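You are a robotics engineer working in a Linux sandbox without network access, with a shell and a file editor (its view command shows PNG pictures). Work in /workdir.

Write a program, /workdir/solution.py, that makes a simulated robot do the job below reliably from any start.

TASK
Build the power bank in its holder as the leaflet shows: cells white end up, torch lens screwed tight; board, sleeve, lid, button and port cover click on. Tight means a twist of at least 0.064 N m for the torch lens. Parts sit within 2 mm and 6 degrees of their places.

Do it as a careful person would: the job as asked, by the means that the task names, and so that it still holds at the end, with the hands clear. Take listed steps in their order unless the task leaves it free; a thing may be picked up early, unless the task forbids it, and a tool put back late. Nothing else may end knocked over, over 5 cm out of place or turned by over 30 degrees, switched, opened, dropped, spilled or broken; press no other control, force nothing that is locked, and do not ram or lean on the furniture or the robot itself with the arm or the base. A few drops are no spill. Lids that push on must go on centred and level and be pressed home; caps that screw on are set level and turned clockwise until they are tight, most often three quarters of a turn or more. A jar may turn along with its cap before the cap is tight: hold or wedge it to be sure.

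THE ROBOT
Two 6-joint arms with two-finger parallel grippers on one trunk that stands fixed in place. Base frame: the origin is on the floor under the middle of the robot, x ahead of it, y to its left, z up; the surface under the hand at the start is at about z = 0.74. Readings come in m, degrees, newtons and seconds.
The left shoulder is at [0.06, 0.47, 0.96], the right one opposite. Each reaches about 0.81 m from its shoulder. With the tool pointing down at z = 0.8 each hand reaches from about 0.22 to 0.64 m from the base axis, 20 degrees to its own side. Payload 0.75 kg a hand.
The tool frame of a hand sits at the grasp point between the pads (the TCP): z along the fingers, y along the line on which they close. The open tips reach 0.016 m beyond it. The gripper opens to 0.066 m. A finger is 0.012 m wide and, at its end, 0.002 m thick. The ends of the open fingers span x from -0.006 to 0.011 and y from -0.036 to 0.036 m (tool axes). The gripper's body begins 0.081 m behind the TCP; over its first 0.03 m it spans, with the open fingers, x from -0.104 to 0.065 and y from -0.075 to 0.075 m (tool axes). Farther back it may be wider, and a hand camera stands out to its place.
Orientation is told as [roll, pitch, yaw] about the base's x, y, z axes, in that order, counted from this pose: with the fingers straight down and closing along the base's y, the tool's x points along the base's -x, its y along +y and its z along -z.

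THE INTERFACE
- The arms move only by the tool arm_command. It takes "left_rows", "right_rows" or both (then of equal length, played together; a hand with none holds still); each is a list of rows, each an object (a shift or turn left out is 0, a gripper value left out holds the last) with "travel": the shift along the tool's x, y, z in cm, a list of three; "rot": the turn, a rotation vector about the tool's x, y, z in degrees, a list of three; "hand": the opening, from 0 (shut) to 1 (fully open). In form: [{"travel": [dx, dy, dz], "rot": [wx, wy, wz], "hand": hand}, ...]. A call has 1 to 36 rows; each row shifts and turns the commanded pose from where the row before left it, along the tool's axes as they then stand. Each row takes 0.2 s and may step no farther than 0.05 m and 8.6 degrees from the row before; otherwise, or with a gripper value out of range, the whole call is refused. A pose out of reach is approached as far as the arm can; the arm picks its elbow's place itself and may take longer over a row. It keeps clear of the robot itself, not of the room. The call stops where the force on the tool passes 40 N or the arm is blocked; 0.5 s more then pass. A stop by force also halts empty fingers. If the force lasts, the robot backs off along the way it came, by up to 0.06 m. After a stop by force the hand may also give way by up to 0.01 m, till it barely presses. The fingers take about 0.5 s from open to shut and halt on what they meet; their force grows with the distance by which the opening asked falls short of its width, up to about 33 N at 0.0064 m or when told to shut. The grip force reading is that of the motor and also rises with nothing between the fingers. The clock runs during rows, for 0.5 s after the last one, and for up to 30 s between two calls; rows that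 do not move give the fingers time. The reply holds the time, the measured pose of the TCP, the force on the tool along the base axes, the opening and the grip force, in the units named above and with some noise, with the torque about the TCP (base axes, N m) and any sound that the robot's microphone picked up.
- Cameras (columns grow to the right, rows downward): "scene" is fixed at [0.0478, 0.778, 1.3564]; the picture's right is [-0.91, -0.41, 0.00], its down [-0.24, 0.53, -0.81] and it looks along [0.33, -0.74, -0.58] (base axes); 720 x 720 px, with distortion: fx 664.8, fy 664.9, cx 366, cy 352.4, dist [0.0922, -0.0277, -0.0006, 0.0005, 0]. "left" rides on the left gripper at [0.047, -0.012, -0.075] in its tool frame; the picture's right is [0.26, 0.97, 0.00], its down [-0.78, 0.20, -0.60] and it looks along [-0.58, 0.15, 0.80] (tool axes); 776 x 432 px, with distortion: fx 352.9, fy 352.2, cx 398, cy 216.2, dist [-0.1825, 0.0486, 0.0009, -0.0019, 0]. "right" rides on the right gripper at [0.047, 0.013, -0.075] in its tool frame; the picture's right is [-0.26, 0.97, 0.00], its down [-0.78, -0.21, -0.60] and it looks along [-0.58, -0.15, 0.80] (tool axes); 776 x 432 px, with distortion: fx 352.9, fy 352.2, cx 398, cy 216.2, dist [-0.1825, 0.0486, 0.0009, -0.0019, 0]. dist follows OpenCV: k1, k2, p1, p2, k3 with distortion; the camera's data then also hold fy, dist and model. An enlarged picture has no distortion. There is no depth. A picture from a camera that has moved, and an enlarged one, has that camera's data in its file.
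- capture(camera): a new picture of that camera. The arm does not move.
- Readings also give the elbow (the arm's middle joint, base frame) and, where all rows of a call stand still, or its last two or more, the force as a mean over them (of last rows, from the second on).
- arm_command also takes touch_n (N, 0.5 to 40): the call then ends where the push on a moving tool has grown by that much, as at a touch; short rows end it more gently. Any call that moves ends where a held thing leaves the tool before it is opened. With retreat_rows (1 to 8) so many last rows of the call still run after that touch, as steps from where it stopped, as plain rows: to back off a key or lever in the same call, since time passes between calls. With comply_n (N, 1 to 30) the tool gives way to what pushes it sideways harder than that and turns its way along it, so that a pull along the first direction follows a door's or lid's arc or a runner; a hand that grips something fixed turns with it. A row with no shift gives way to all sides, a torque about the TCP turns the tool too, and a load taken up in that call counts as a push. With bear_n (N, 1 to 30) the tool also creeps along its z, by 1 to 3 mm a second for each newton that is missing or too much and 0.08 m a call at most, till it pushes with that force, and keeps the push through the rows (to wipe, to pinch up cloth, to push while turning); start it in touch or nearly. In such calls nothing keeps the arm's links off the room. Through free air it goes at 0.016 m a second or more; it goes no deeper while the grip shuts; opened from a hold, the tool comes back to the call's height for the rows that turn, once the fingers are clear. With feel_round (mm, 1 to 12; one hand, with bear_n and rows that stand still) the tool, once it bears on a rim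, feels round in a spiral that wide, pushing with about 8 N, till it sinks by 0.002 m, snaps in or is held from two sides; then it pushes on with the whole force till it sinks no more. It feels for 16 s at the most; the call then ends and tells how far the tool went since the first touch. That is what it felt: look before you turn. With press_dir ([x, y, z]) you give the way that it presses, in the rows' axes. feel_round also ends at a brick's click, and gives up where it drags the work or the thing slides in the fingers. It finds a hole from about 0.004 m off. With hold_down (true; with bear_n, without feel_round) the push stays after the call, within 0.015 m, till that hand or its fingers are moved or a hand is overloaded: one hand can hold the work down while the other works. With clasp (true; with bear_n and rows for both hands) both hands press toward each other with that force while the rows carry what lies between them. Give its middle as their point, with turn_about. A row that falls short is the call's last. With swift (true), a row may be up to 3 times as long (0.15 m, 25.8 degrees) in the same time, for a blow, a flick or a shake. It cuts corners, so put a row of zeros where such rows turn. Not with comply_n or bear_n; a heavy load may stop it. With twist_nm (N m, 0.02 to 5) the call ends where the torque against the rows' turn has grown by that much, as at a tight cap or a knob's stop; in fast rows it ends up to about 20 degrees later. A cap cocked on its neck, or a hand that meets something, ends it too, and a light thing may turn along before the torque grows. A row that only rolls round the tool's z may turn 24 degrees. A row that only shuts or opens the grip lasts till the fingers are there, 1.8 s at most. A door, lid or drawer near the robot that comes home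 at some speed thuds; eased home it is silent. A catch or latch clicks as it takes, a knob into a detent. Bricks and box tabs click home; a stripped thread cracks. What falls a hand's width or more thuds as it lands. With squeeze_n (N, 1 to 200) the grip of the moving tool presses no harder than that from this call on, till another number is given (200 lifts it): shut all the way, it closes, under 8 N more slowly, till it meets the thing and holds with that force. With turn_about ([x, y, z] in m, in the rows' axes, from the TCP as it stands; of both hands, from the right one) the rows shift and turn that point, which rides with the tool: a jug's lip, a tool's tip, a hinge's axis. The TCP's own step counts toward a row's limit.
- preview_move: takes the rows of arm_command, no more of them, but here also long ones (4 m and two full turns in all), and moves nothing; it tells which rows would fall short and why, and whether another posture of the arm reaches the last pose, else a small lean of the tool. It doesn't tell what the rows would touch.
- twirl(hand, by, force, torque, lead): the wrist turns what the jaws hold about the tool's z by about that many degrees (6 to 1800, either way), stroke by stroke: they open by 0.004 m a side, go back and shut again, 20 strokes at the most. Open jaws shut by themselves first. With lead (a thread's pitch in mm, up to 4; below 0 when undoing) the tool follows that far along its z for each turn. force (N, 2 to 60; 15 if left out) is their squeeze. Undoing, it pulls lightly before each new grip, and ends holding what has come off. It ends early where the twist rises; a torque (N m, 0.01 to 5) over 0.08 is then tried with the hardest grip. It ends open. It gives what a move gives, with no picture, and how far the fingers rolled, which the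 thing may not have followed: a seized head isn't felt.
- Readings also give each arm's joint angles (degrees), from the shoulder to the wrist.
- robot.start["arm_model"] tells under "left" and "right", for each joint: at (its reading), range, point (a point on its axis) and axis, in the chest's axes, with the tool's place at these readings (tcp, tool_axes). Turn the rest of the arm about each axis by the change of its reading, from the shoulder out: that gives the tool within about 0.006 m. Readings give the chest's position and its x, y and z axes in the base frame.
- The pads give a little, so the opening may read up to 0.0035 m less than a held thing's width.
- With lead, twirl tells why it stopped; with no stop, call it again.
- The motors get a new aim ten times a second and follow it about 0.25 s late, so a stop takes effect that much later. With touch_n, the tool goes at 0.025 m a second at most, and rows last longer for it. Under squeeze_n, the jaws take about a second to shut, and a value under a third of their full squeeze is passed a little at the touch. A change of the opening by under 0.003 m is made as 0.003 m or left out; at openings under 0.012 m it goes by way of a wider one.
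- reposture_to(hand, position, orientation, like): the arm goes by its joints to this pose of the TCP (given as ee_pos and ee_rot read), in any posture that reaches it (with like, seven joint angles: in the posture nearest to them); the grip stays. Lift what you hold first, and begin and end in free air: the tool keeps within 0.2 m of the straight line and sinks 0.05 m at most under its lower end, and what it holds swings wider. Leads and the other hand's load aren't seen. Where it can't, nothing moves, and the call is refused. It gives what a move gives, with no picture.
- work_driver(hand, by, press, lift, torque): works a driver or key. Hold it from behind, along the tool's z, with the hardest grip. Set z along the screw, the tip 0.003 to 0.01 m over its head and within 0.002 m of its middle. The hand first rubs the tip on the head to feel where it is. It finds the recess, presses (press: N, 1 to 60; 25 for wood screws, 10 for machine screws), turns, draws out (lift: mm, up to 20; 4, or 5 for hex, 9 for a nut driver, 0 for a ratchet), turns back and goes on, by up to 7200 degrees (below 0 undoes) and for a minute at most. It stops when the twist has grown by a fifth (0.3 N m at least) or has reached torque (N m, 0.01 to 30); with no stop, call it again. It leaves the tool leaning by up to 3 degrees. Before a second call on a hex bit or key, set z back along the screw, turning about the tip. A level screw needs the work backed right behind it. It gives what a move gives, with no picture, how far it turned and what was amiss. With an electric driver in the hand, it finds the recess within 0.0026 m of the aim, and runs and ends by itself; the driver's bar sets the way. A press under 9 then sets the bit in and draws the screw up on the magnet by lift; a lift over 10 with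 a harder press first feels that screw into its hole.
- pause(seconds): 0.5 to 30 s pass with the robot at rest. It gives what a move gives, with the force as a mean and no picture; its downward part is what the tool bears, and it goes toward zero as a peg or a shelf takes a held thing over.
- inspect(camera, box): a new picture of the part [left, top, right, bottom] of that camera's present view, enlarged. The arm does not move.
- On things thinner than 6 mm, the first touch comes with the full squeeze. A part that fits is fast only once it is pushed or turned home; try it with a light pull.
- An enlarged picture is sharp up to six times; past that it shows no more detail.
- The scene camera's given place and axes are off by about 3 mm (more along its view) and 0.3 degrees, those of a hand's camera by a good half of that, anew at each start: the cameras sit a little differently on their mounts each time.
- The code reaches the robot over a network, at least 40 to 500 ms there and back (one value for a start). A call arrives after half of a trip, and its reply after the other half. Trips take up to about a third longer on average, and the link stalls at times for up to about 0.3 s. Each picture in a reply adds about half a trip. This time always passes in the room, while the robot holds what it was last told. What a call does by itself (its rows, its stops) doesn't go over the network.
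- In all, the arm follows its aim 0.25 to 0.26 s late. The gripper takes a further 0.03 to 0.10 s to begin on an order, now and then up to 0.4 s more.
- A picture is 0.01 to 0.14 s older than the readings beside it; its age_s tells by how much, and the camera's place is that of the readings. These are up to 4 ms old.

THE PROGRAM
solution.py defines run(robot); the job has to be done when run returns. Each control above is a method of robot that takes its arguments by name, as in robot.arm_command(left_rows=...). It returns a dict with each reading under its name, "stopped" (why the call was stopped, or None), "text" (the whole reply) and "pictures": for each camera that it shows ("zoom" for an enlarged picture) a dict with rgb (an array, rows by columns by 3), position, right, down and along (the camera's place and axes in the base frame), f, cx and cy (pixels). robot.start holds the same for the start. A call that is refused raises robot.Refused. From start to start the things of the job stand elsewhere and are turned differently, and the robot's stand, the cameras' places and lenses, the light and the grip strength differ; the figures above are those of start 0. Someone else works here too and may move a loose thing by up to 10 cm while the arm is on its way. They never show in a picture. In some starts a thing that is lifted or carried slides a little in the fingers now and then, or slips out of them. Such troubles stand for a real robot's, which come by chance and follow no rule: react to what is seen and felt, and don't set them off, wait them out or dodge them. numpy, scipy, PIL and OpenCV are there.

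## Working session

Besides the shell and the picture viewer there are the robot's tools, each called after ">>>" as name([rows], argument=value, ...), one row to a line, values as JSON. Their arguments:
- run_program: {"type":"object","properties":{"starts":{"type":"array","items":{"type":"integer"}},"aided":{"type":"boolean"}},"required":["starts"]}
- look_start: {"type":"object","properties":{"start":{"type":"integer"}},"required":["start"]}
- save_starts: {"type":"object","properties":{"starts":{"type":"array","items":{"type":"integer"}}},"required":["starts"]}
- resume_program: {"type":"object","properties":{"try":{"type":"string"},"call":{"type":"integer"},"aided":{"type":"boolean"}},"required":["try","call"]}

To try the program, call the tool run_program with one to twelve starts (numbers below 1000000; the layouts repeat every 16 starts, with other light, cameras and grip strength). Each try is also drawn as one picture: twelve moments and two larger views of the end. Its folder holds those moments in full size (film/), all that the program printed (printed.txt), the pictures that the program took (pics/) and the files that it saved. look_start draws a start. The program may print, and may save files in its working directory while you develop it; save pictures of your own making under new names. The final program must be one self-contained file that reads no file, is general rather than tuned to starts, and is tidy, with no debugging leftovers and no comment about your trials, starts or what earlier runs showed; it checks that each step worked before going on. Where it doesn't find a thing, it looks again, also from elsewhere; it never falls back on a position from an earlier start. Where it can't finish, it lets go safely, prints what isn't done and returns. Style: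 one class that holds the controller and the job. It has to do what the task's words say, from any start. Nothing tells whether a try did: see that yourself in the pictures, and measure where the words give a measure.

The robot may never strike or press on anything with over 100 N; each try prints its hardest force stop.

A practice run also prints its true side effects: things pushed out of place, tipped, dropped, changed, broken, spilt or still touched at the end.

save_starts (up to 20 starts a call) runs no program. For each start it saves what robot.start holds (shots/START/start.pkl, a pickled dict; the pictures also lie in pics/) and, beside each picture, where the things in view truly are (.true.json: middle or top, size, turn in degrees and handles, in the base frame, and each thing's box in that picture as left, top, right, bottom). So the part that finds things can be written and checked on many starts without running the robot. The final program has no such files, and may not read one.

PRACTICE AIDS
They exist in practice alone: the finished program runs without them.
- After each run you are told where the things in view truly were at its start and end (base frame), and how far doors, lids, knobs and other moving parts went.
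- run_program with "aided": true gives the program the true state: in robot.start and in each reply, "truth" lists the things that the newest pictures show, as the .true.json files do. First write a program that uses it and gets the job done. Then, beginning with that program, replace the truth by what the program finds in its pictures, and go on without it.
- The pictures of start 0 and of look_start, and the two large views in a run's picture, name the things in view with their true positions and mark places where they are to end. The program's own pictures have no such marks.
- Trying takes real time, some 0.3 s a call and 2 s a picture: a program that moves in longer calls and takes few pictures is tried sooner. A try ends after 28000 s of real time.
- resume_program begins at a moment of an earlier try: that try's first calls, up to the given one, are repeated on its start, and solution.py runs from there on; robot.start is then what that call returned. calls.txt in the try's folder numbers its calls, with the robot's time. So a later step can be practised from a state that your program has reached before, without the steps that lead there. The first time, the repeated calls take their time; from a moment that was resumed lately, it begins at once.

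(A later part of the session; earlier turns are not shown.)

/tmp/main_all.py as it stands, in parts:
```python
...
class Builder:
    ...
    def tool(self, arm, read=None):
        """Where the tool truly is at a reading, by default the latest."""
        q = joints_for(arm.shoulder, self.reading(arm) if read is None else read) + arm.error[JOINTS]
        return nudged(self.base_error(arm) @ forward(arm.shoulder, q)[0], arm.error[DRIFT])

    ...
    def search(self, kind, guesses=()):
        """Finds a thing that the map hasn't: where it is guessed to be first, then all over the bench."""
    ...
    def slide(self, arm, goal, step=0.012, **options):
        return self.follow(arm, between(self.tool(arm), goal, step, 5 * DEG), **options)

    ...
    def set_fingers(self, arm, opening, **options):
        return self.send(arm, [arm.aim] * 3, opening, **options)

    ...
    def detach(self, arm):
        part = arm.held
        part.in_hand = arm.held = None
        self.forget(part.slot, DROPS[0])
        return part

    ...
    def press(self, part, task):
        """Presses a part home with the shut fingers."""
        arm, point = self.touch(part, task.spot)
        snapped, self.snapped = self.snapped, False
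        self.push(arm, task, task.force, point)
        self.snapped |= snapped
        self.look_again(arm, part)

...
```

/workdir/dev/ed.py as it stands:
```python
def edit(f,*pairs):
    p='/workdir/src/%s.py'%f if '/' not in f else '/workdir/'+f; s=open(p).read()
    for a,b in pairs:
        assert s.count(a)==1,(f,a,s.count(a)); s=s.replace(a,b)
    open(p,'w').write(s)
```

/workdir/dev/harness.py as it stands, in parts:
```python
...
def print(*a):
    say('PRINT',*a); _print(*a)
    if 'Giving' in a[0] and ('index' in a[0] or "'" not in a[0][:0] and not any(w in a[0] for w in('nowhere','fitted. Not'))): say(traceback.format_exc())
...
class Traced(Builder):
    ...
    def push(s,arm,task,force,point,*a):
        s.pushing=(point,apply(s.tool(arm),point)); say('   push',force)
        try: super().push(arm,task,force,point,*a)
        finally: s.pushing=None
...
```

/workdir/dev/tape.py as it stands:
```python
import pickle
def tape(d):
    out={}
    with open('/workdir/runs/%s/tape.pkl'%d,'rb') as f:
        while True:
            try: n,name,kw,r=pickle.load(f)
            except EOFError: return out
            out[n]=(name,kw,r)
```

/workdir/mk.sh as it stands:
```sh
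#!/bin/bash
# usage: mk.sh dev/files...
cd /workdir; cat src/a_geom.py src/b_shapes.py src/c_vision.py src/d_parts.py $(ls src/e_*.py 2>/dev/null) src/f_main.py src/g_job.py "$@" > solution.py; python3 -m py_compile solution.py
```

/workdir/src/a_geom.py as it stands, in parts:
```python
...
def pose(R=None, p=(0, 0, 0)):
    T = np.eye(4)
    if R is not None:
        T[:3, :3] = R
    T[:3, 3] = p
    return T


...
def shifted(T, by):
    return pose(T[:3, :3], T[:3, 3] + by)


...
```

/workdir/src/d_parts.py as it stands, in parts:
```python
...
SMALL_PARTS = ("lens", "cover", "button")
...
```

View /workdir/dev/v/b.png

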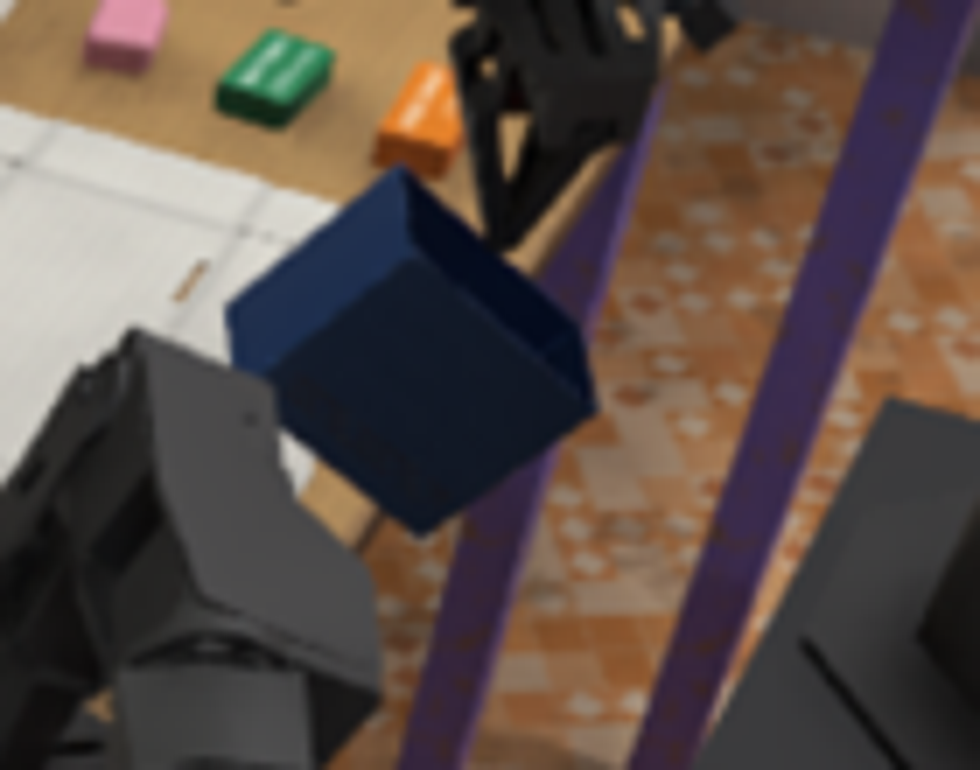

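```bash
cd /workdir; python3 - <<'E'
import sys,glob,os,re; sys.path.insert(0,'/workdir/dev')
from tape import tape
for d in sorted(glob.glob('runs/0[23]*_start*')):
    if not os.path.exists(d+'/tape.pkl') or not os.path.exists(d+'/log.txt'): continue
    log=open(d+'/log.txt').read()
    kinds=re.findall(r'the (\w+) left the fingers',log)
    if not kinds: continue
    t=tape(os.path.basename(d))
    out=[]
    for n in sorted(t):
        name,kw,r=t[n]
        if isinstance(r,dict) and 'held thing left' in r.get('text',''):
            h='right' if 'right hand' in r['text'] else 'left'
            later=[t[m][2].get(h+'_width') for m in range(n+1,n+6) if m in t and isinstance(t[m][2],dict) and h+'_width' in t[m][2]]
            out.append((n,h,r[h+'_width'],r[h+'_gripper_force'],round(r[h+'_ee_pos'][2],3),later[:3]))
    print(os.path.basename(d),kinds,out)
E
```

```text
021_start18 ['shallow', 'board'] [(383, 'right', 0.0, 19.5, 0.791, [0.0515, 0.0661, 0.0529]), (462, 'right', 0.0, 20.1, 0.786, [0.0454, 0.0454, 0.0454])]
021_start29 ['cell'] [(241, 'left', 0.0, 25.7, 0.851, [0.0248, 0.066, 0.066])]
026_start18 ['cell', 'cell'] [(135, 'left', 0.0, 20.9, 0.846, [0.0249, 0.0655, 0.0655])]
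026_start29 ['blue', 'blue'] [(73, 'left', 0.0, 26.1, 0.779, [0.0496, 0.0656, 0.0656])]
027_start32 ['lens', 'lens'] [(260, 'left', 0.0105, 0.1, 0.876, [0.0335, 0.0655, 0.0655])]
027_start35 ['lens', 'lens'] []
027_start36 ['lens', 'lens'] [(284, 'left', 0.0, 6.2, 0.879, [0.034, 0.066, 0.066])]
027_start38 ['lens', 'lens'] []
027_start40 ['lens', 'lens'] [(338, 'right', 0.0, 0.0, 0.868, [0.034, 0.066, 0.066])]
027_start41 ['sleeve'] [(58, 'right', 0.0, 20.6, 0.855, [0.0587, 0.0658, 0.0658])]
028_start50 ['cell'] [(297, 'left', 0.0, 25.6, 0.916, [0.0, 0.066, 0.066])]
028_start52 ['cell', 'shallow'] [(397, 'left', 0.0, 25.2, 0.914, [0.0, 0.0657, 0.0657]), (530, 'right', 0.0, 22.3, 0.793, [0.0, 0.0, 0.0659])]
028_start54 ['deep', 'cell'] [(97, 'left', 0.0, 23.4, 0.855, [0.0, 0.0, 0.0659]), (265, 'left', 0.0, 23.5, 0.848, [0.0, 0.0, 0.0659])]
028_start57 ['cell', 'sleeve'] [(278, 'left', 0.0, 26.5, 0.85, [0.0, 0.0659, 0.0659]), (664, 'left', 0.0016, 0.0, 0.872, [0.0, 0.0, 0.0659])]
031_start81 ['cell', 'cell', 'red', 'sleeve'] [(155, 'left', 0.0, 25.1, 0.85, [0.0, 0.0, 0.0]), (243, 'left', 0.0, 26.1, 0.848, [0.0, 0.0, 0.0]), (527, 'right', 0.0, 24.5, 0.845, [0.0, 0.0, 0.0]), (694, 'right', 0.0, 19.5, 0.91, [0.0, 0.0, 0.0659])]
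031_start82 ['cell', 'cell'] [(253, 'left', 0.0, 23.7, 0.847, [0.0, 0.0, 0.0]), (279, 'left', 0.0, 23.9, 0.843, [0.0, 0.0, 0.0])]
031_start87 ['cell'] [(190, 'left', 0.0, 25.0, 0.849, [0.0, 0.0, 0.0])]
031_start88 ['sleeve'] [(720, 'right', 0.0, 22.2, 0.955, [0.0, 0.0, 0.066])]
032_start103 ['cell', 'cell'] [(219, 'left', 0.0, 25.8, 0.917, [0.0, 0.0, 0.0658]), (346, 'left', 0.0, 26.0, 0.845, [0.0, 0.0, 0.0])]
032_start106 ['cell', 'cover'] [(235, 'left', 0.0, 22.6, 0.846, [0.0, 0.0, 0.0]), (789, 'left', 0.0, 21.8, 0.895, [0.0, 0.0, 0.066])]
032_start99 ['deep', 'cell', 'cell', 'cover'] [(129, 'left', 0.0, 20.6, 0.875, [0.0, 0.0, 0.0]), (204, 'left', 0.0, 20.9, 0.846, [0.0, 0.0, 0.0]), (340, 'left', 0.0, 20.5, 0.851, [0.0, 0.0, 0.0]), (759, 'left', 0.0, 21.0, 0.897, [0.0, 0.0, 0.0661])]
035_start116 ['cell', 'board'] [(199, 'left', 0.0, 25.9, 0.851, [0.0, 0.0, 0.0]), (461, 'right', 0.0, 25.6, 0.763, [0.0, 0.0, 0.0])]
036_start125 ['cell', 'cell'] [(214, 'left', 0.0, 25.9, 0.846, [0.0, 0.0, 0.0]), (263, 'left', 0.0, 26.4, 0.915, [0.0, 0.0, 0.066])]
036_start126 ['cell', 'sleeve'] [(240, 'left', 0.0, 24.7, 0.848, [0.0, 0.0, 0.0]), (497, 'right', 0.0, 10.1, 0.851, [0.0, 0.0, 0.0])]
036_start128 ['cell'] [(235, 'left', 0.0, 25.6, 0.917, [0.0, 0.0, 0.0659])]
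036_start129 ['cell', 'sleeve'] [(215, 'left', 0.0, 21.1, 0.916, [0.0, 0.0, 0.0657]), (656, 'left', 0.0, 17.8, 0.955, [0.0, 0.0661, 0.0661])]
037_start126 ['sleeve'] [(60, 'right', 0.0, 21.0, 0.864, [0.0, 0.0, 0.0])]
038_start137 ['cell', 'cell', 'lens'] [(209, 'left', 0.0, 26.1, 0.845, [0.0, 0.0, 0.0]), (351, 'left', 0.0, 26.0, 0.869, [0.0, 0.0, 0.0]), (739, 'left', 0.0, 26.4, 0.905, [0.0, 0.0, 0.066])]
038_start139 ['sleeve'] [(503, 'right', 0.0007, 29.3, 0.832, [0.0007, 0.0007, 0.0007])]
038_start143 ['shallow'] [(355, 'right', 0.0, 25.1, 0.79, [0.0, 0.0, 0.0])]
038_start144 ['cell'] [(252, 'left', 0.0, 26.0, 0.845, [0.0, 0.0, 0.0])]
```

```bash
cd /workdir; for r in 038_start138 036_start135 038_start144 038_start145 038_start140; do echo == $r; n=$(grep -n "PLAN button" runs/$r/log.txt | tail -1 | cut -d: -f1); tail -n +$n runs/$r/log.txt | grep -v "look [lr]  *$" | cut -c1-170 | grep -v " err " | head -44; done
```

```text
== 038_start138
855 1847s PLAN button [461.3 342.8 740.3 0.3 -0.0 2.2] left direct cost 3.0 lean 24 at [0.0 -0.0 7.2] cpu 0.3
858 1857s look l button:34/1.00/2 
860 1860s look l button:41/1.00/1 
862 1862s look l button:41/0.88/1 
863 1865s steer 1 [-1.0 0.2 -0.5 0.1 0.4 -0.0]
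864 1867s attach button width 11.4 30.8
866 1868s look l button:21/0.95/3 hand[1.0 -0.4 -0.2 -0.0 -0.0 0.0]
869 1878s look l lid:70/0.96/0 button:21/0.86/0 hand[1.0 -0.4 -0.2 -0.0 -0.0 0.0]
871 1881s look l lid:63/0.95/1 button:21/0.86/1 hand[1.0 -0.4 -0.2 -0.0 -0.0 0.0]
    f 872 [0.4 -1.1 1.1 -0.1 -0.0 -150.9] F [-1.9 1.1 4.5]
    f 873 [0.3 -0.6 1.1 -0.1 -0.1 -151.1] F [1.3 -1.9 2.4]
   push 26
    p 874 [-0.3 0.1 -0.3] F [3.1 -2.5 10.0]
    p 875 [-0.1 0.2 -0.4] F [4.6 -3.6 16.0]
    p 876 [-0.3 0.1 -0.6] F [0.7 -0.6 18.6]
   ! 877 ['heard: snap']
    p 877 [-0.1 0.4 -1.0] F [4.1 -2.6 23.8]
   ! 878 ['heard: pop']
    p 878 [-0.4 -0.3 -0.1] F [1.6 -0.7 1.2]
879 1894s look l lid:58/0.98/1 button:18/1.00/0 hand[1.0 -0.4 -0.2 -0.0 -0.0 0.0]
   ! 880 ['heard: snap']
    f 880 [-0.1 -0.5 1.1 0.1 0.2 -152.1] F [-3.0 0.5 0.1]
882 1897s look l lid:92/0.96/0 button:34/0.94/2 
885 1906s look l lid:101/0.98/0 button:27/1.00/2 
889 1914s steer 3 [2.3 -1.3 2.4 -0.2 -0.5 -0.2] [0.4 0.1 0.1 0.1 -0.0 0.1]
   push 26
    p 891 [-0.0 0.1 -0.2] F [2.0 -1.6 7.6]
    p 892 [-0.1 0.3 -0.4] F [1.9 -1.4 12.2]
    p 893 [-0.3 0.5 -0.7] F [4.3 -2.8 20.3]
    p 894 [-0.1 0.7 -0.8] F [4.0 -1.8 25.1]
    p 895 [-0.1 0.0 -0.2] F [0.5 -0.4 3.6]
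898 1928s look l lid:109/1.00/0 button:29/1.00/1 
898 1928s REL button [0.0 -0.9 2.3 0.9 0.0 -0.1] snapped
898 1928s SEC button True [0.0 -0.9 2.3 0.9 0.0 -0.1]
PRINT The power bank is built.
900 1937s END cpu 137
== 036_start135
1105 2020s PLAN button [531.1 -16.1 740.6 -0.4 -0.4 -4.6] left direct cost 7.6 lean 40 at [0.0 -0.0 7.2] cpu 0.1
1109 2033s look l lid:48/1.00/1 button:42/1.00/0 
1111 2035s look l button:43/0.98/1 
1113 2037s look l button:44/0.86/1 
1114 2039s steer 1 [0.6 0.7 -0.3 -0.0 -0.2 0.1]
1115 2040s attach button width 11.6 33.0
1117 2042s look l button:26/0.92/1 hand[-0.4 0.1 -0.5 -0.1 -0.2 0.0]
1121 2055s look l lid:79/1.00/1 button:27/0.96/1 hand[-0.4 0.1 -0.5 -0.1 -0.2 0.0]
1123 2057s look l lid:72/1.00/2 button:27/0.93/0 hand[-0.4 0.1 -0.5 -0.1 -0.2 0.0]
    f 1124 [-1.0 0.0 2.3 -0.0 -0.1 15.0] F [-4.1 1.0 5.0]
    f 1125 [-0.5 0.5 2.0 -0.0 0.0 14.9] F [-6.2 2.9 5.0]
   push 26
    p 1126 [-0.2 0.3 -0.3] F [1.0 -0.8 11.4]
    p 1127 [-0.3 0.3 -0.4] F [-2.6 2.1 14.2]
    p 1128 [-0.2 0.5 -0.5] F [-2.8 2.7 20.5]
    p 1129 [-0.4 0.7 -0.6] F [0.3 -0.4 28.7]
    p 1130 [-0.1 -0.1 -0.5] F [2.8 -2.7 4.3]
1131 2067s look l lid:64/1.00/1 button:18/1.00/1 hand[-0.2 -0.0 -1.6 -0.1 -0.7 -0.0]
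   ! 1132 ['heard: snap']
    f 1132 [-1.7 0.8 1.7 0.3 1.2 14.6] F [2.5 -1.1 0.3]
1134 2070s look l lid:100/0.97/3 button:29/1.00/1 
1134 2070s REL button [0.0 0.0 1.6 0.5 -0.0 -0.0] snapped
1134 2070s SEC button True [0.0 0.0 1.6 0.5 -0.0 -0.0]
PRINT The power bank is built.
1137 2082s END cpu 138
== 038_start144
905 1537s PLAN button [295.9 278.9 740.0 0.4 0.0 -3.5] left direct cost 1.0 lean 0 at [0.0 -0.0 6.7] cpu 0.3
908 1546s look l lid?:0/0.00/0 button:44/1.00/1 
910 1547s look l button:44/1.00/1 
912 1549s look l button:44/0.98/1 
913 1551s steer 1 [0.9 -0.0 -0.0 0.1 -0.1 0.2]
914 1552s attach button width 11.6 32.8
916 1554s look l button:21/1.00/2 hand[-0.6 0.5 -0.5 -0.0 -0.0 0.0]
919 1562s look l lid:82/1.00/1 button:21/0.95/1 hand[-0.6 0.5 -0.5 -0.0 -0.0 0.0]
921 1563s look l lid:78/1.00/0 button:24/0.96/2 hand[-0.0 0.4 -1.9 -0.2 -0.4 0.0]
    f 922 [-0.3 0.2 1.6 -0.1 0.1 45.4] F [-2.5 2.4 5.6]
   push 26
    p 923 [-0.1 0.0 -0.2] F [1.5 -0.4 8.9]
    p 924 [-0.5 0.5 -0.5] F [0.8 -1.0 15.0]
    p 925 [-0.4 0.4 -0.6] F [1.4 -2.3 21.5]
    p 926 [-0.4 0.4 -0.7] F [1.5 -1.1 24.5]
    p 927 [-0.3 0.5 -0.3] F [1.3 -1.1 3.2]
928 1571s look l lid:75/1.00/2 button:13/0.92/0 hand[-0.1 0.4 -1.9 -0.2 -0.4 0.0]
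   ! 929 ['heard: snap']
    f 929 [-1.2 0.2 1.5 0.0 0.0 45.4] F [1.1 -1.2 0.7]
931 1574s look l lid:95/1.00/1 button:27/0.93/0 
934 1581s look l lid:122/0.68/0 button:25/1.00/0 
936 1584s steer 1 [0.2 -0.7 0.9 0.2 0.2 -0.1]
   push 26
    p 938 [-0.2 0.2 -0.1] F [0.3 -0.4 10.2]
    p 939 [-0.4 0.3 -0.3] F [0.8 -0.6 14.9]
    p 940 [-0.5 0.5 -0.4] F [0.0 1.0 18.5]
    p 941 [-0.3 0.4 -0.7] F [2.3 -1.5 28.4]
    p 942 [-0.8 1.0 0.4] F [-1.6 1.3 -0.2]
945 1595s look l lid:135/0.67/0 button:29/1.00/1 
945 1595s REL button [0.4 -1.0 2.3 0.4 -0.3 -0.0] snapped
945 1595s SEC button True [0.4 -1.0 2.3 0.4 -0.3 -0.0]
PRINT The power bank is built.
948 1605s END cpu 151
== 038_start145
867 1727s PLAN button [617.9 436.8 740.0 0.0 -0.1 3.2] left direct cost 2.1 lean -8 at [0.0 -0.0 6.9] cpu 0.2
870 1734s look l button:44/1.00/1 
872 1736s look l button:44/1.00/0 
874 1738s look l button:45/0.91/1 
875 1741s steer 1 [-1.2 -1.1 -0.1 0.0 0.0 -0.0]
876 1742s attach button width 11.5 32.5
878 1744s look l button:21/1.00/0 hand[-0.2 -0.2 -0.0 -0.0 0.0 0.0]
881 1750s look l lid:78/0.78/11 button:21/1.00/1 hand[-0.2 -0.2 -0.1 -0.0 0.0 0.0]
883 1752s look l lid:72/0.78/3 button:21/0.95/0 hand[-0.2 -0.2 -0.1 -0.0 0.0 0.0]
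    f 884 [0.4 -0.7 0.5 0.1 0.1 29.7] F [2.1 -1.7 2.2]
    f 885 [0.3 -0.4 0.2 -0.0 0.1 29.7] F [-2.0 1.3 4.8]
   push 26
    p 886 [0.2 0.1 -0.2] F [4.7 -3.4 12.2]
    p 887 [0.0 0.2 -0.3] F [1.7 -2.1 15.0]
    p 888 [0.0 0.2 -0.5] F [4.5 -3.7 20.7]
    p 889 [0.1 0.2 -0.7] F [3.4 -3.3 24.5]
    p 890 [0.7 -0.2 1.6] F [-4.9 2.6 -0.6]
892 1765s look l lid:75/0.85/2 button:21/0.90/0 hand[-0.2 -0.2 -0.1 -0.0 0.0 0.0]
    f 893 [0.3 -0.3 0.7 -0.1 0.1 29.9] F [-0.3 0.5 2.4]
   push 26
    p 894 [0.2 -0.0 -0.3] F [3.6 -3.2 9.3]
    p 895 [0.2 0.1 -0.5] F [2.6 -1.8 14.6]
    p 896 [0.2 0.3 -0.7] F [-0.7 -0.6 18.6]
    p 897 [0.3 0.4 -0.9] F [3.3 -2.4 26.3]
    p 898 [0.3 0.2 -0.2] F [-2.7 1.7 1.5]
899 1774s look l lid:71/0.80/0 button:11/1.00/1 hand[-0.2 -0.2 -0.1 -0.0 0.0 0.0]
    f 900 [-0.1 0.1 0.8 -0.1 0.3 29.8] F [-1.9 1.6 0.8]
902 1778s look l lid:86/0.88/1 button:29/1.00/1 
902 1778s REL button [-0.5 -0.2 2.2 0.4 0.1 0.0] 
905 1783s look l lid:107/0.63/1 button:30/0.97/1 
907 1787s steer 1 [-0.5 -0.2 0.6 0.0 0.0 -0.0]
   push 26
    p 909 [-0.6 1.1 -1.1] F [1.1 -0.4 9.6]
   ! 910 ['heard: snap']
    p 910 [-0.9 1.0 -2.5] F [-1.3 0.8 14.6]
    p 911 [-0.8 0.7 -0.2] F [-5.1 3.1 -0.6]
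914 1796s look l lid:113/0.65/0 button:32/1.00/1 
914 1796s SEC button True [-0.8 -0.9 2.9 1.2 0.9 0.0]
PRINT The power bank is built.
916 1805s END cpu 144
== 038_start140
693 1178s PLAN button [604.8 425.5 739.8 0.3 -0.1 2.0] left direct cost 1.0 lean 0 at [0.0 -0.0 6.7] cpu 0.3
696 1184s look l button:44/1.00/0 
698 1186s look l button:44/1.00/0 
700 1188s look l button:44/0.98/0 
702 1192s steer 2 [0.8 0.1 1.8 -0.1 -0.1 0.0] [-0.9 0.5 -0.7 0.1 0.2 0.2]
703 1193s attach button width 11.2 33.1
705 1194s look l button:20/1.00/1 hand[0.6 -0.0 0.1 0.0 -0.1 0.0]
708 1201s look l lid:78/1.00/1 button:20/0.85/0 hand[0.6 -0.0 0.1 0.0 -0.1 0.0]
710 1202s look l lid:72/1.00/0 button:20/0.95/1 hand[0.9 0.2 -1.0 0.2 -0.8 -0.0]
    f 711 [-0.3 0.3 1.6 0.0 0.1 0.2] F [-3.0 2.1 4.5]
   push 26
   ! 712 ['heard: snap']
    p 712 [-0.6 -0.0 -1.4] F [1.8 -2.3 9.4]
    p 713 [-0.2 -0.3 -1.2] F [0.5 -1.2 3.8]
    f 714 [0.1 0.2 0.4 0.2 0.2 0.1] F [1.2 -1.2 0.3]
716 1210s look l lid:88/0.99/0 button:27/1.00/1 
716 1210s REL button [-0.7 -0.4 1.7 0.4 0.2 0.0] snapped
716 1210s SEC button True [-0.7 -0.4 1.7 0.4 0.2 0.0]
PRINT The power bank is built.
718 1219s END cpu 128
```

```bash
cd /workdir; cat dev/harness.py; cat dev/cap.py; cat dev/ed.py
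```

```text
import pickle,time,os,json,traceback
np.set_printoptions(suppress=True,precision=2,linewidth=200)
U6=np.r_[[1000]*3,[1/DEG]*3]
LOG=[None]
def say(*a):
    if LOG[0] is None: LOG[0]=open('log.txt','w')
    LOG[0].write(' '.join(map(str,a))+'\n'); LOG[0].flush()
_print=print
def print(*a):
    say('PRINT',*a); _print(*a)
    if 'Giving' in a[0] and ('index' in a[0] or "'" not in a[0][:0] and not any(w in a[0] for w in('nowhere','fitted. Not'))): say(traceback.format_exc())
def fmt(v): return '['+' '.join('%.1f'%x for x in v)+']'
def fp(T):
    if tilt_of(T)>0.4: return fmt(T[:3,3]*1000)+' axis '+str(T[:3,2])
    return fmt(np.r_[T[:3,3]*1000,rotation_vector(T[:3,:3]@rot_z(-yaw_of(T)))[:2]/DEG,yaw_of(T)/DEG])
CAP=[1e9]
class Proxy:
    def __init__(s,robot,n=0): s.r=robot; s.start=robot.start; s.n=n; s.Refused=robot.Refused; s.tape=open('tape.pkl','wb'); s.keep('start',{},robot.start)
    def keep(s,name,kw,r):
        r=dict(r); r['pictures']={k:{a:b for a,b in p.items() if a!='rgb'} for k,p in r.get('pictures',{}).items()}
        pickle.dump((s.n,name,kw,r),s.tape); s.tape.flush()
    def __getattr__(s,name):
        def call(**kw):
            try: r=getattr(s.r,name)(**kw)
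            except s.Refused as e: say('   ! refused',name,e); raise
            s.n+=1; s.keep(name,kw,r)
            if r.get('t',0)>CAP[0]: raise TimeoutError('cap')
            extra=[l[:110] for l in r.get('text','').split('\n') if l and not l.startswith(('left_','right_','chest','t:','left joints','right joints','stops so far'))]
            if extra and name not in('capture','inspect'): say('   !',s.n,extra)
            return r
        return call
def cpu(): return time.process_time()
class Traced(Builder):
    def t(s): return '%d %.0fs'%(s.robot.n,s.reply['t'])
    def look(s,arm,*a,**k):
        v=super().look(arm,*a,**k)
        if s.things: say(s.t(),'look',arm.name[0],' '.join('%s%s:%d/%.2f/%.0f'%(t.kind,'' if t.seen.good else '?',t.seen.count,t.seen.share,t.seen.surprise) for t in s.things if t.seen and (t is arm.held or any(t is w for w in s.watched) or t.seen.count>25 and (not t.seen.good or t.seen.surprise>15))),'hand'+fmt(difference(inverse(arm.held.in_hand),arm.held.in_hand0)*U6) if arm.held else '')
        s.snap(arm,v); return v
    def snap(s,arm,v):
        with open('views.pkl','ab') as f: pickle.dump((s.robot.n,arm.name,v.pose,s.reply[arm.name+'_width'],nudged(arm.mount,arm.error[MOUNT]),[(t.kind,t.pose,t.seen and t.seen.good,t is arm.held) for t in s.things]),f)
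    def attach(s,arm,part,*a):
        super().attach(arm,part,*a); part.in_hand0=inverse(part.in_hand); say(s.t(),'attach',part.kind,'width %.1f'%(s.reply[arm.name+'_width']*1000),s.reply[arm.name+'_gripper_force'])
    def steer(s,arm,goal,slack,point=TIP_MIDDLE,*a,**k):
        s.watch=(goal,point); s.misses=[]
        try: r=super().steer(arm,goal,slack,point,*a,**k)
        finally: s.watch=None
        say(s.t(),'steer',len(s.misses),' '.join(s.misses[-2:])); return r
    def correct(s,arm,miss,point):
        if s.watch: s.misses.append(fmt(miss*U6))
        super().correct(arm,miss,point)
    watch=None; carry=None; pushing=None
    def send(s,arm,*a,**k):
        r=super().send(arm,*a,**k); s.trace(arm); return r
    def trace(s,arm):
        if s.pushing is not None: say('    p',s.robot.n,fmt((apply(s.tool(arm),s.pushing[0])-s.pushing[1])*1000),'F',fmt(s.reply[arm.name+'_ft_force']))
        elif s.watch is None and s.carry is not None and arm.held is s.carry.part:
            D=inverse(s.canted(s.carry.task))@arm.held.pose
            if D[2,3]<s.carry.task.top+0.002 and np.hypot(*D[:2,3])<0.01: say('    f',s.robot.n,fp(D),'F',fmt(s.reply[arm.name+'_ft_force']))
    def push(s,arm,task,force,point,*a):
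        s.pushing=(point,apply(s.tool(arm),point)); say('   push',force)
        try: super().push(arm,task,force,point,*a)
        finally: s.pushing=None
    def plan(s,part,task):
        c0=cpu(); c=s.carry=super().plan(part,task)
        if not c: say(s.t(),'PLAN',part.kind,fp(part.pose),'NONE cpu %.1f'%(cpu()-c0)); s.checkpoint('none%d'%s.robot.n); return c
        say(s.t(),'PLAN',c.part.kind,fp(c.part.pose),c.arm.name,'direct%s'%('/%.0f'%(c.task.cant/DEG) if c.task.cant else '') if c.task.base else 'relay '+fp(c.task.offset),'cost %.1f lean %.0f at'%(c.cost,c.grip.lean/DEG),fmt(apply(c.grip.pose,c.grip.pad)*1000),'cpu %.1f'%(cpu()-c0)); return c
    def early_fetch(s):
        c=super().early_fetch()
        if c: say(s.t(),'EARLY PLAN',c.part.kind,fp(c.part.pose),c.arm.name,fp(c.task.offset),'cost %.1f lean %.0f'%(c.cost,c.grip.lean/DEG))
        return c
    def place(s,carry):
        s.carry=carry; part=carry.part; super().place(carry); say(s.t(),'REL',part.kind,fp(inverse(s.goal(carry.task))@part.pose),s.snapped*'snapped')
    def secure(s,part,task):
        n=s.robot.n; r=super().secure(part,task)
        if s.robot.n>n or r and task.force: say(s.t(),'SEC',part.kind,r,fp(inverse(s.goal(task))@part.pose))
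        return r
    def drag(s,part,spot,by):
        say(s.t(),'DRAG',part.kind,fp(part.pose),fmt(spot*1000),fmt(by*1000)); super().drag(part,spot,by); say(s.t(),'  now',fp(part.pose))
    def stroke(s,arm,task):
        r=super().stroke(arm,task); say(s.t(),'stroke %.0f'%(r[0]/DEG),r[1],s.reply[arm.name+'_torque']); return r
    def survey(s,*a,**k):
        r=super().survey(*a,**k); say(s.t(),'SURVEY',' '.join('%s%s'%(t.kind,(t.pose[:2,3]*1000).round().astype(int)) for t in s.things),'MISSING',[k for k in SIGNS if s.missing(k)]); return r
    def search_round(s,kind,near,*a):
        s.checkpoint('round%d'%s.robot.n); say(s.t(),'ROUND',kind,fp(near)); c0=cpu(); r=super().search_round(kind,near,*a); say(s.t(),'FOUND' if r else 'NOT FOUND',fp(s.things[-1].pose) if r else '','cpu %.0f'%(cpu()-c0)); return r
    def discover_fallen(s,views,near):
        r=super().discover_fallen(views,near)
        if r:
            c=s.things[-1]; say('  ends',[[None if (w:=whiteness(v,"cell",e,s.solids([c]))) is None else round(float(w),2) for v in views] for e in both_ways_up("cell",middle_of("cell",c.pose),c.pose[:3,:3])])
        return r
    def install(s,kind,*a):
        s.checkpoint(kind); return super().install(kind,*a)
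    def absent_cells(s):
        r=super().absent_cells(); say(s.t(),'AUDIT absent',len(r)); return r
    def checkpoint(s,name):
        d={k:v for k,v in s.__dict__.items() if k not in('robot','reply')}
        pickle.dump((s.robot.n,d,{k:v for k,v in s.reply.items() if k!='pictures'}),open('ck_%s.pkl'%name,'wb'))
    def report(s):
        for a in s.arms: say(a.name,'err',fmt(a.error[JOINTS]/DEG),fmt(a.error[BASE]*U6),fmt(a.error[DRIFT]*U6),fmt(a.error[MOUNT]*U6))
def run(robot):
    s=Traced(Proxy(robot))
    try: s.build()
    except Exception: say(traceback.format_exc()); _print('FAILED at',s.t())
    s.checkpoint('end'); s.report(); say(s.t(),'END cpu %.0f'%cpu())
CAP[0]=2400
def edit(f,*pairs):
    p='/workdir/src/%s.py'%f if '/' not in f else '/workdir/'+f; s=open(p).read()
    for a,b in pairs:
        assert s.count(a)==1,(f,a,s.count(a)); s=s.replace(a,b)
    open(p,'w').write(s)
```

```bash
cd /workdir; python3 - <<'E'
import glob,re,os,collections
for kind in ('board','sleeve','lid','cover','button'):
  res=collections.Counter(); ex=[]
  for d in sorted(glob.glob('runs/03[25678]_start*')):
    if not os.path.exists(d+'/log.txt'): continue
    L=open(d+'/log.txt').read().split('\n')
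    idx=[i for i,l in enumerate(L) if re.search(r'attach '+kind,l)]
    end=[i for i,l in enumerate(L) if re.search(r'SEC '+kind+' True',l)]
    if not idx or not end: continue
    seg=L[idx[-1]:end[-1]+1]
    ev=[]; rel=False
    for j,l in enumerate(seg):
        if 'REL' in l: ev.append('REL')
        m=re.search(r"heard: ([a-z, ]+)",l)
        if m and re.search('snap|pop',m[1]):
            nx=seg[j+1] if j+1<len(seg) else ''
            f=re.search(r'F \[\S+ \S+ (\S+)\]',nx)
            ev.append(m[1]+('@%s%s'%(nx.strip()[0],round(float(f[1]))) if f else '@?'))
    print(kind,os.path.basename(d)[:3],os.path.basename(d)[9:],' '.join(ev),end=' | ') if kind in('cover','button') else None
    res[re.sub(r'-?\d+','',' '.join(ev))]+=1
  print('\n',kind,dict(res),'\n')
E
```

```text
 board {'snap@p REL': 45, 'REL snap@p': 3} 


 sleeve {'snap@p REL': 45} 


 lid {'snap@p REL': 39, 'REL snap@p': 6} 

cover 032 100 snap@p15 REL | cover 032 101 snap@p19 REL | cover 032 102 REL snap@p18 | cover 032 104 REL snap@p16 | cover 032 105 snap@p19 REL | cover 032 106 snap@p14 REL | cover 032 107 REL snap@p21 | cover 032 96 REL snap@p19 | cover 032 97 REL snap@p21 | cover 032 98 REL snap@p16 | cover 035 112 REL snap@p13 | cover 035 114 REL snap@p12 | cover 035 115 REL snap@p20 | cover 035 117 snap@p18 REL | cover 035 118 snap@p21 REL | cover 035 119 REL snap@p13 | cover 035 120 snap@p17 REL | cover 035 121 REL snap@p19 | cover 035 122 snap@p13 REL | cover 035 123 REL snap@p18 | cover 036 124 REL snap@p19 | cover 036 125 snap@p22 pop@p4 snap@p26 REL | cover 036 126 REL snap@p19 | cover 036 127 REL snap@p18 | cover 036 128 REL snap@p20 | cover 036 130 REL snap@p20 | cover 036 131 REL snap@p18 | cover 036 132 REL snap@p12 | cover 036 133 REL snap@p15 | cover 036 134 REL snap@p13 | cover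 036 135 REL snap@p20 | cover 038 136 REL snap@p22 | cover 038 137 REL snap@p18 | cover 038 138 REL snap@p14 | cover 038 140 REL snap@p17 | cover 038 141 snap@p17 REL | cover 038 142 REL snap@p14 | cover 038 143 REL snap@p17 | cover 038 144 snap@p18 REL | cover 038 145 snap@p16 REL | cover 038 146 REL snap@p19 | cover 038 147 REL snap@p17 | 
 cover {'snap@p REL': 11, 'REL snap@p': 30, 'snap@p pop@p snap@p REL': 1} 

button 032 100 snap@f8 REL | button 032 101 snap@p15 REL | button 032 102 snap@p12 REL | button 032 104 snap@p14 REL | button 032 105 snap@p10 REL | button 032 106 snap@p15 REL | button 032 107 snap@f5 REL | button 032 96 snap@p6 REL | button 032 97 snap@p14 REL | button 032 98 snap@p6 REL | button 035 112 snap@f3 REL | button 035 114 snap@p19 REL | button 035 115 snap@p12 REL | button 035 117 snap@p15 REL | button 035 118 snap@p9 REL | button 035 119 snap@p10 REL | button 035 120 snap@p14 REL | button 035 121 snap@p9 REL | button 035 122 REL snap@p12 | button 035 123 snap@p29 pop@p4 snap@p26 pop@p0 snap@p24 pop@p6 REL snap@p15 | button 036 124 snap@p12 REL | button 036 125 snap@p7 REL | button 036 126 snap@p15 REL | button 036 127 snap@p15 REL | button 036 128 snap@p8 REL | button 036 130 snap@p8 REL | button 036 131 REL snap@p12 | button 036 132 snap@p7 REL | button 036 133 snap@p15 REL | button 036 134 snap@p12 REL | button 036 135 snap@f0 REL | button 038 136 snap@p10 REL | button 038 137 snap@p16 REL | button 038 138 snap@p24 pop@p1 snap@f0 REL | button 038 140 snap@p9 REL | button 038 141 snap@p9 REL | button 038 142 snap@p5 REL | button 038 143 snap@p12 REL | button 038 144 snap@f1 REL | button 038 145 REL snap@p15 | button 038 146 snap@p10 REL | button 038 147 snap@p11 REL | 
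 button {'snap@f REL': 5, 'snap@p REL': 32, 'REL snap@p': 3, 'snap@p pop@p snap@p pop@p snap@p pop@p REL snap@p': 1, 'snap@p pop@p snap@f REL': 1} 
```

```bash
cd /workdir; python3 - <<'E'
import sys; sys.path.insert(0,'/workdir/dev')
from ed import edit
edit('f_main',
('''                raise RuntimeError(f"the {self.detach(arm).kind} left the fingers")''',
'''                caught = self.reply[arm.name + "_width"] > 0.0003 and self.reply[arm.name + "_gripper_force"] > 10
                part = self.set_down(arm) if caught else self.detach(arm)
                raise RuntimeError(f"the {part.kind} slipped in the fingers")'''),
('''TWIST = 0.09
''','''LIGHT_PUSH = 9
TWIST = 0.09
'''))
edit('g_job',
('''                self.push(arm, task, 9, point)''','''                self.push(arm, task, LIGHT_PUSH, point)'''),
('''                self.push(arm, task, task.force, point, 0.0025)''','''                self.push(arm, task, force, point, 0.0025)'''),
('''        """Sets the held part down again and again till it is in a close fit, and pushes it home if it snaps."""
        arm, task, pushed = carry.arm, carry.task, True
''','''        """Sets the held part down again and again till it is in a close fit, and pushes it home if the grip on it bears that."""
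        arm, task, pushed = carry.arm, carry.task, True
        force = min(task.force, LIGHT_PUSH) if carry.part.kind in SMALL_PARTS else task.force
'''),
('''        pushed_home = self.snapped
''',''),
('''        if self.snapped and not pushed_home and task.spot is not None:
            self.press(part, task)
''',''),
('''        snapped, self.snapped = self.snapped, False
        self.push(arm, task, task.force, point)
        self.snapped |= snapped
''','''        self.push(arm, task, task.force, point)
'''),
('''                self.slide(arm, shifted(self.tool(arm), self.settled(arm.held)[:3, 3] - arm.held.pose[:3, 3]), 0.006, opening=0)
                self.set_fingers(arm, arm.grip.opening, squeeze_n=200)
                self.detach(arm)
''','''                self.set_down(arm)
'''),
('''    def settled(self, part):
''','''    def set_down(self, arm):
        """Lowers the held part straight down till it should rest on something, and lets go; gives the part."""
        part = self.detach(arm)
        self.slide(arm, shifted(self.tool(arm), self.settled(part)[:3, 3] - part.pose[:3, 3]), 0.006)
        self.set_fingers(arm, arm.grip.opening, squeeze_n=200)
        part.pose = self.settled(part)
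        return part

    def settled(self, part):
'''))
E
grep -n "left the fingers\|slipped in" -r src dev/*.py dev/*.sh | cut -c1-150; ./mk.sh dev/harness.py dev/cap.py; time python3 dev/dry.py 3 | tail -5; tail -5 /tmp/dry/log.txt | cut -c1-150
```

```text
src/f_main.py:573:                raise RuntimeError(f"the {part.kind} slipped in the fingers")
PRINT The power bank is built.
left err [0.0 0.0 0.0 0.0 0.0 0.0] [0.0 0.0 0.0 0.0 0.0 0.0] [0.0 0.0 0.0 0.0 0.0 0.0] [0.0 0.0 0.0 0.0 0.0 0.0]
right err [0.0 0.0 0.0 0.0 0.0 0.0] [0.0 0.0 0.0 0.0 0.0 0.0] [0.0 0.0 0.0 0.0 0.0 0.0] [0.0 0.0 0.0 0.0 0.0 0.0]
616 817s END cpu 33

PRINT The power bank is built.
left err [0.0 0.0 0.0 0.0 0.0 0.0] [0.0 0.0 0.0 0.0 0.0 0.0] [0.0 0.0 0.0 0.0 0.0 0.0] [0.0 0.0 0.0 0.0 0.0 0.0]
right err [0.0 0.0 0.0 0.0 0.0 0.0] [0.0 0.0 0.0 0.0 0.0 0.0] [0.0 0.0 0.0 0.0 0.0 0.0] [0.0 0.0 0.0 0.0 0.0 0.0]
616 817s END cpu 33

real	0m33.730s
user	0m33.038s
sys	0m0.565s
```

```bash
cd /workdir; cp -r src old/src_0345
```

```text
(no output)
```

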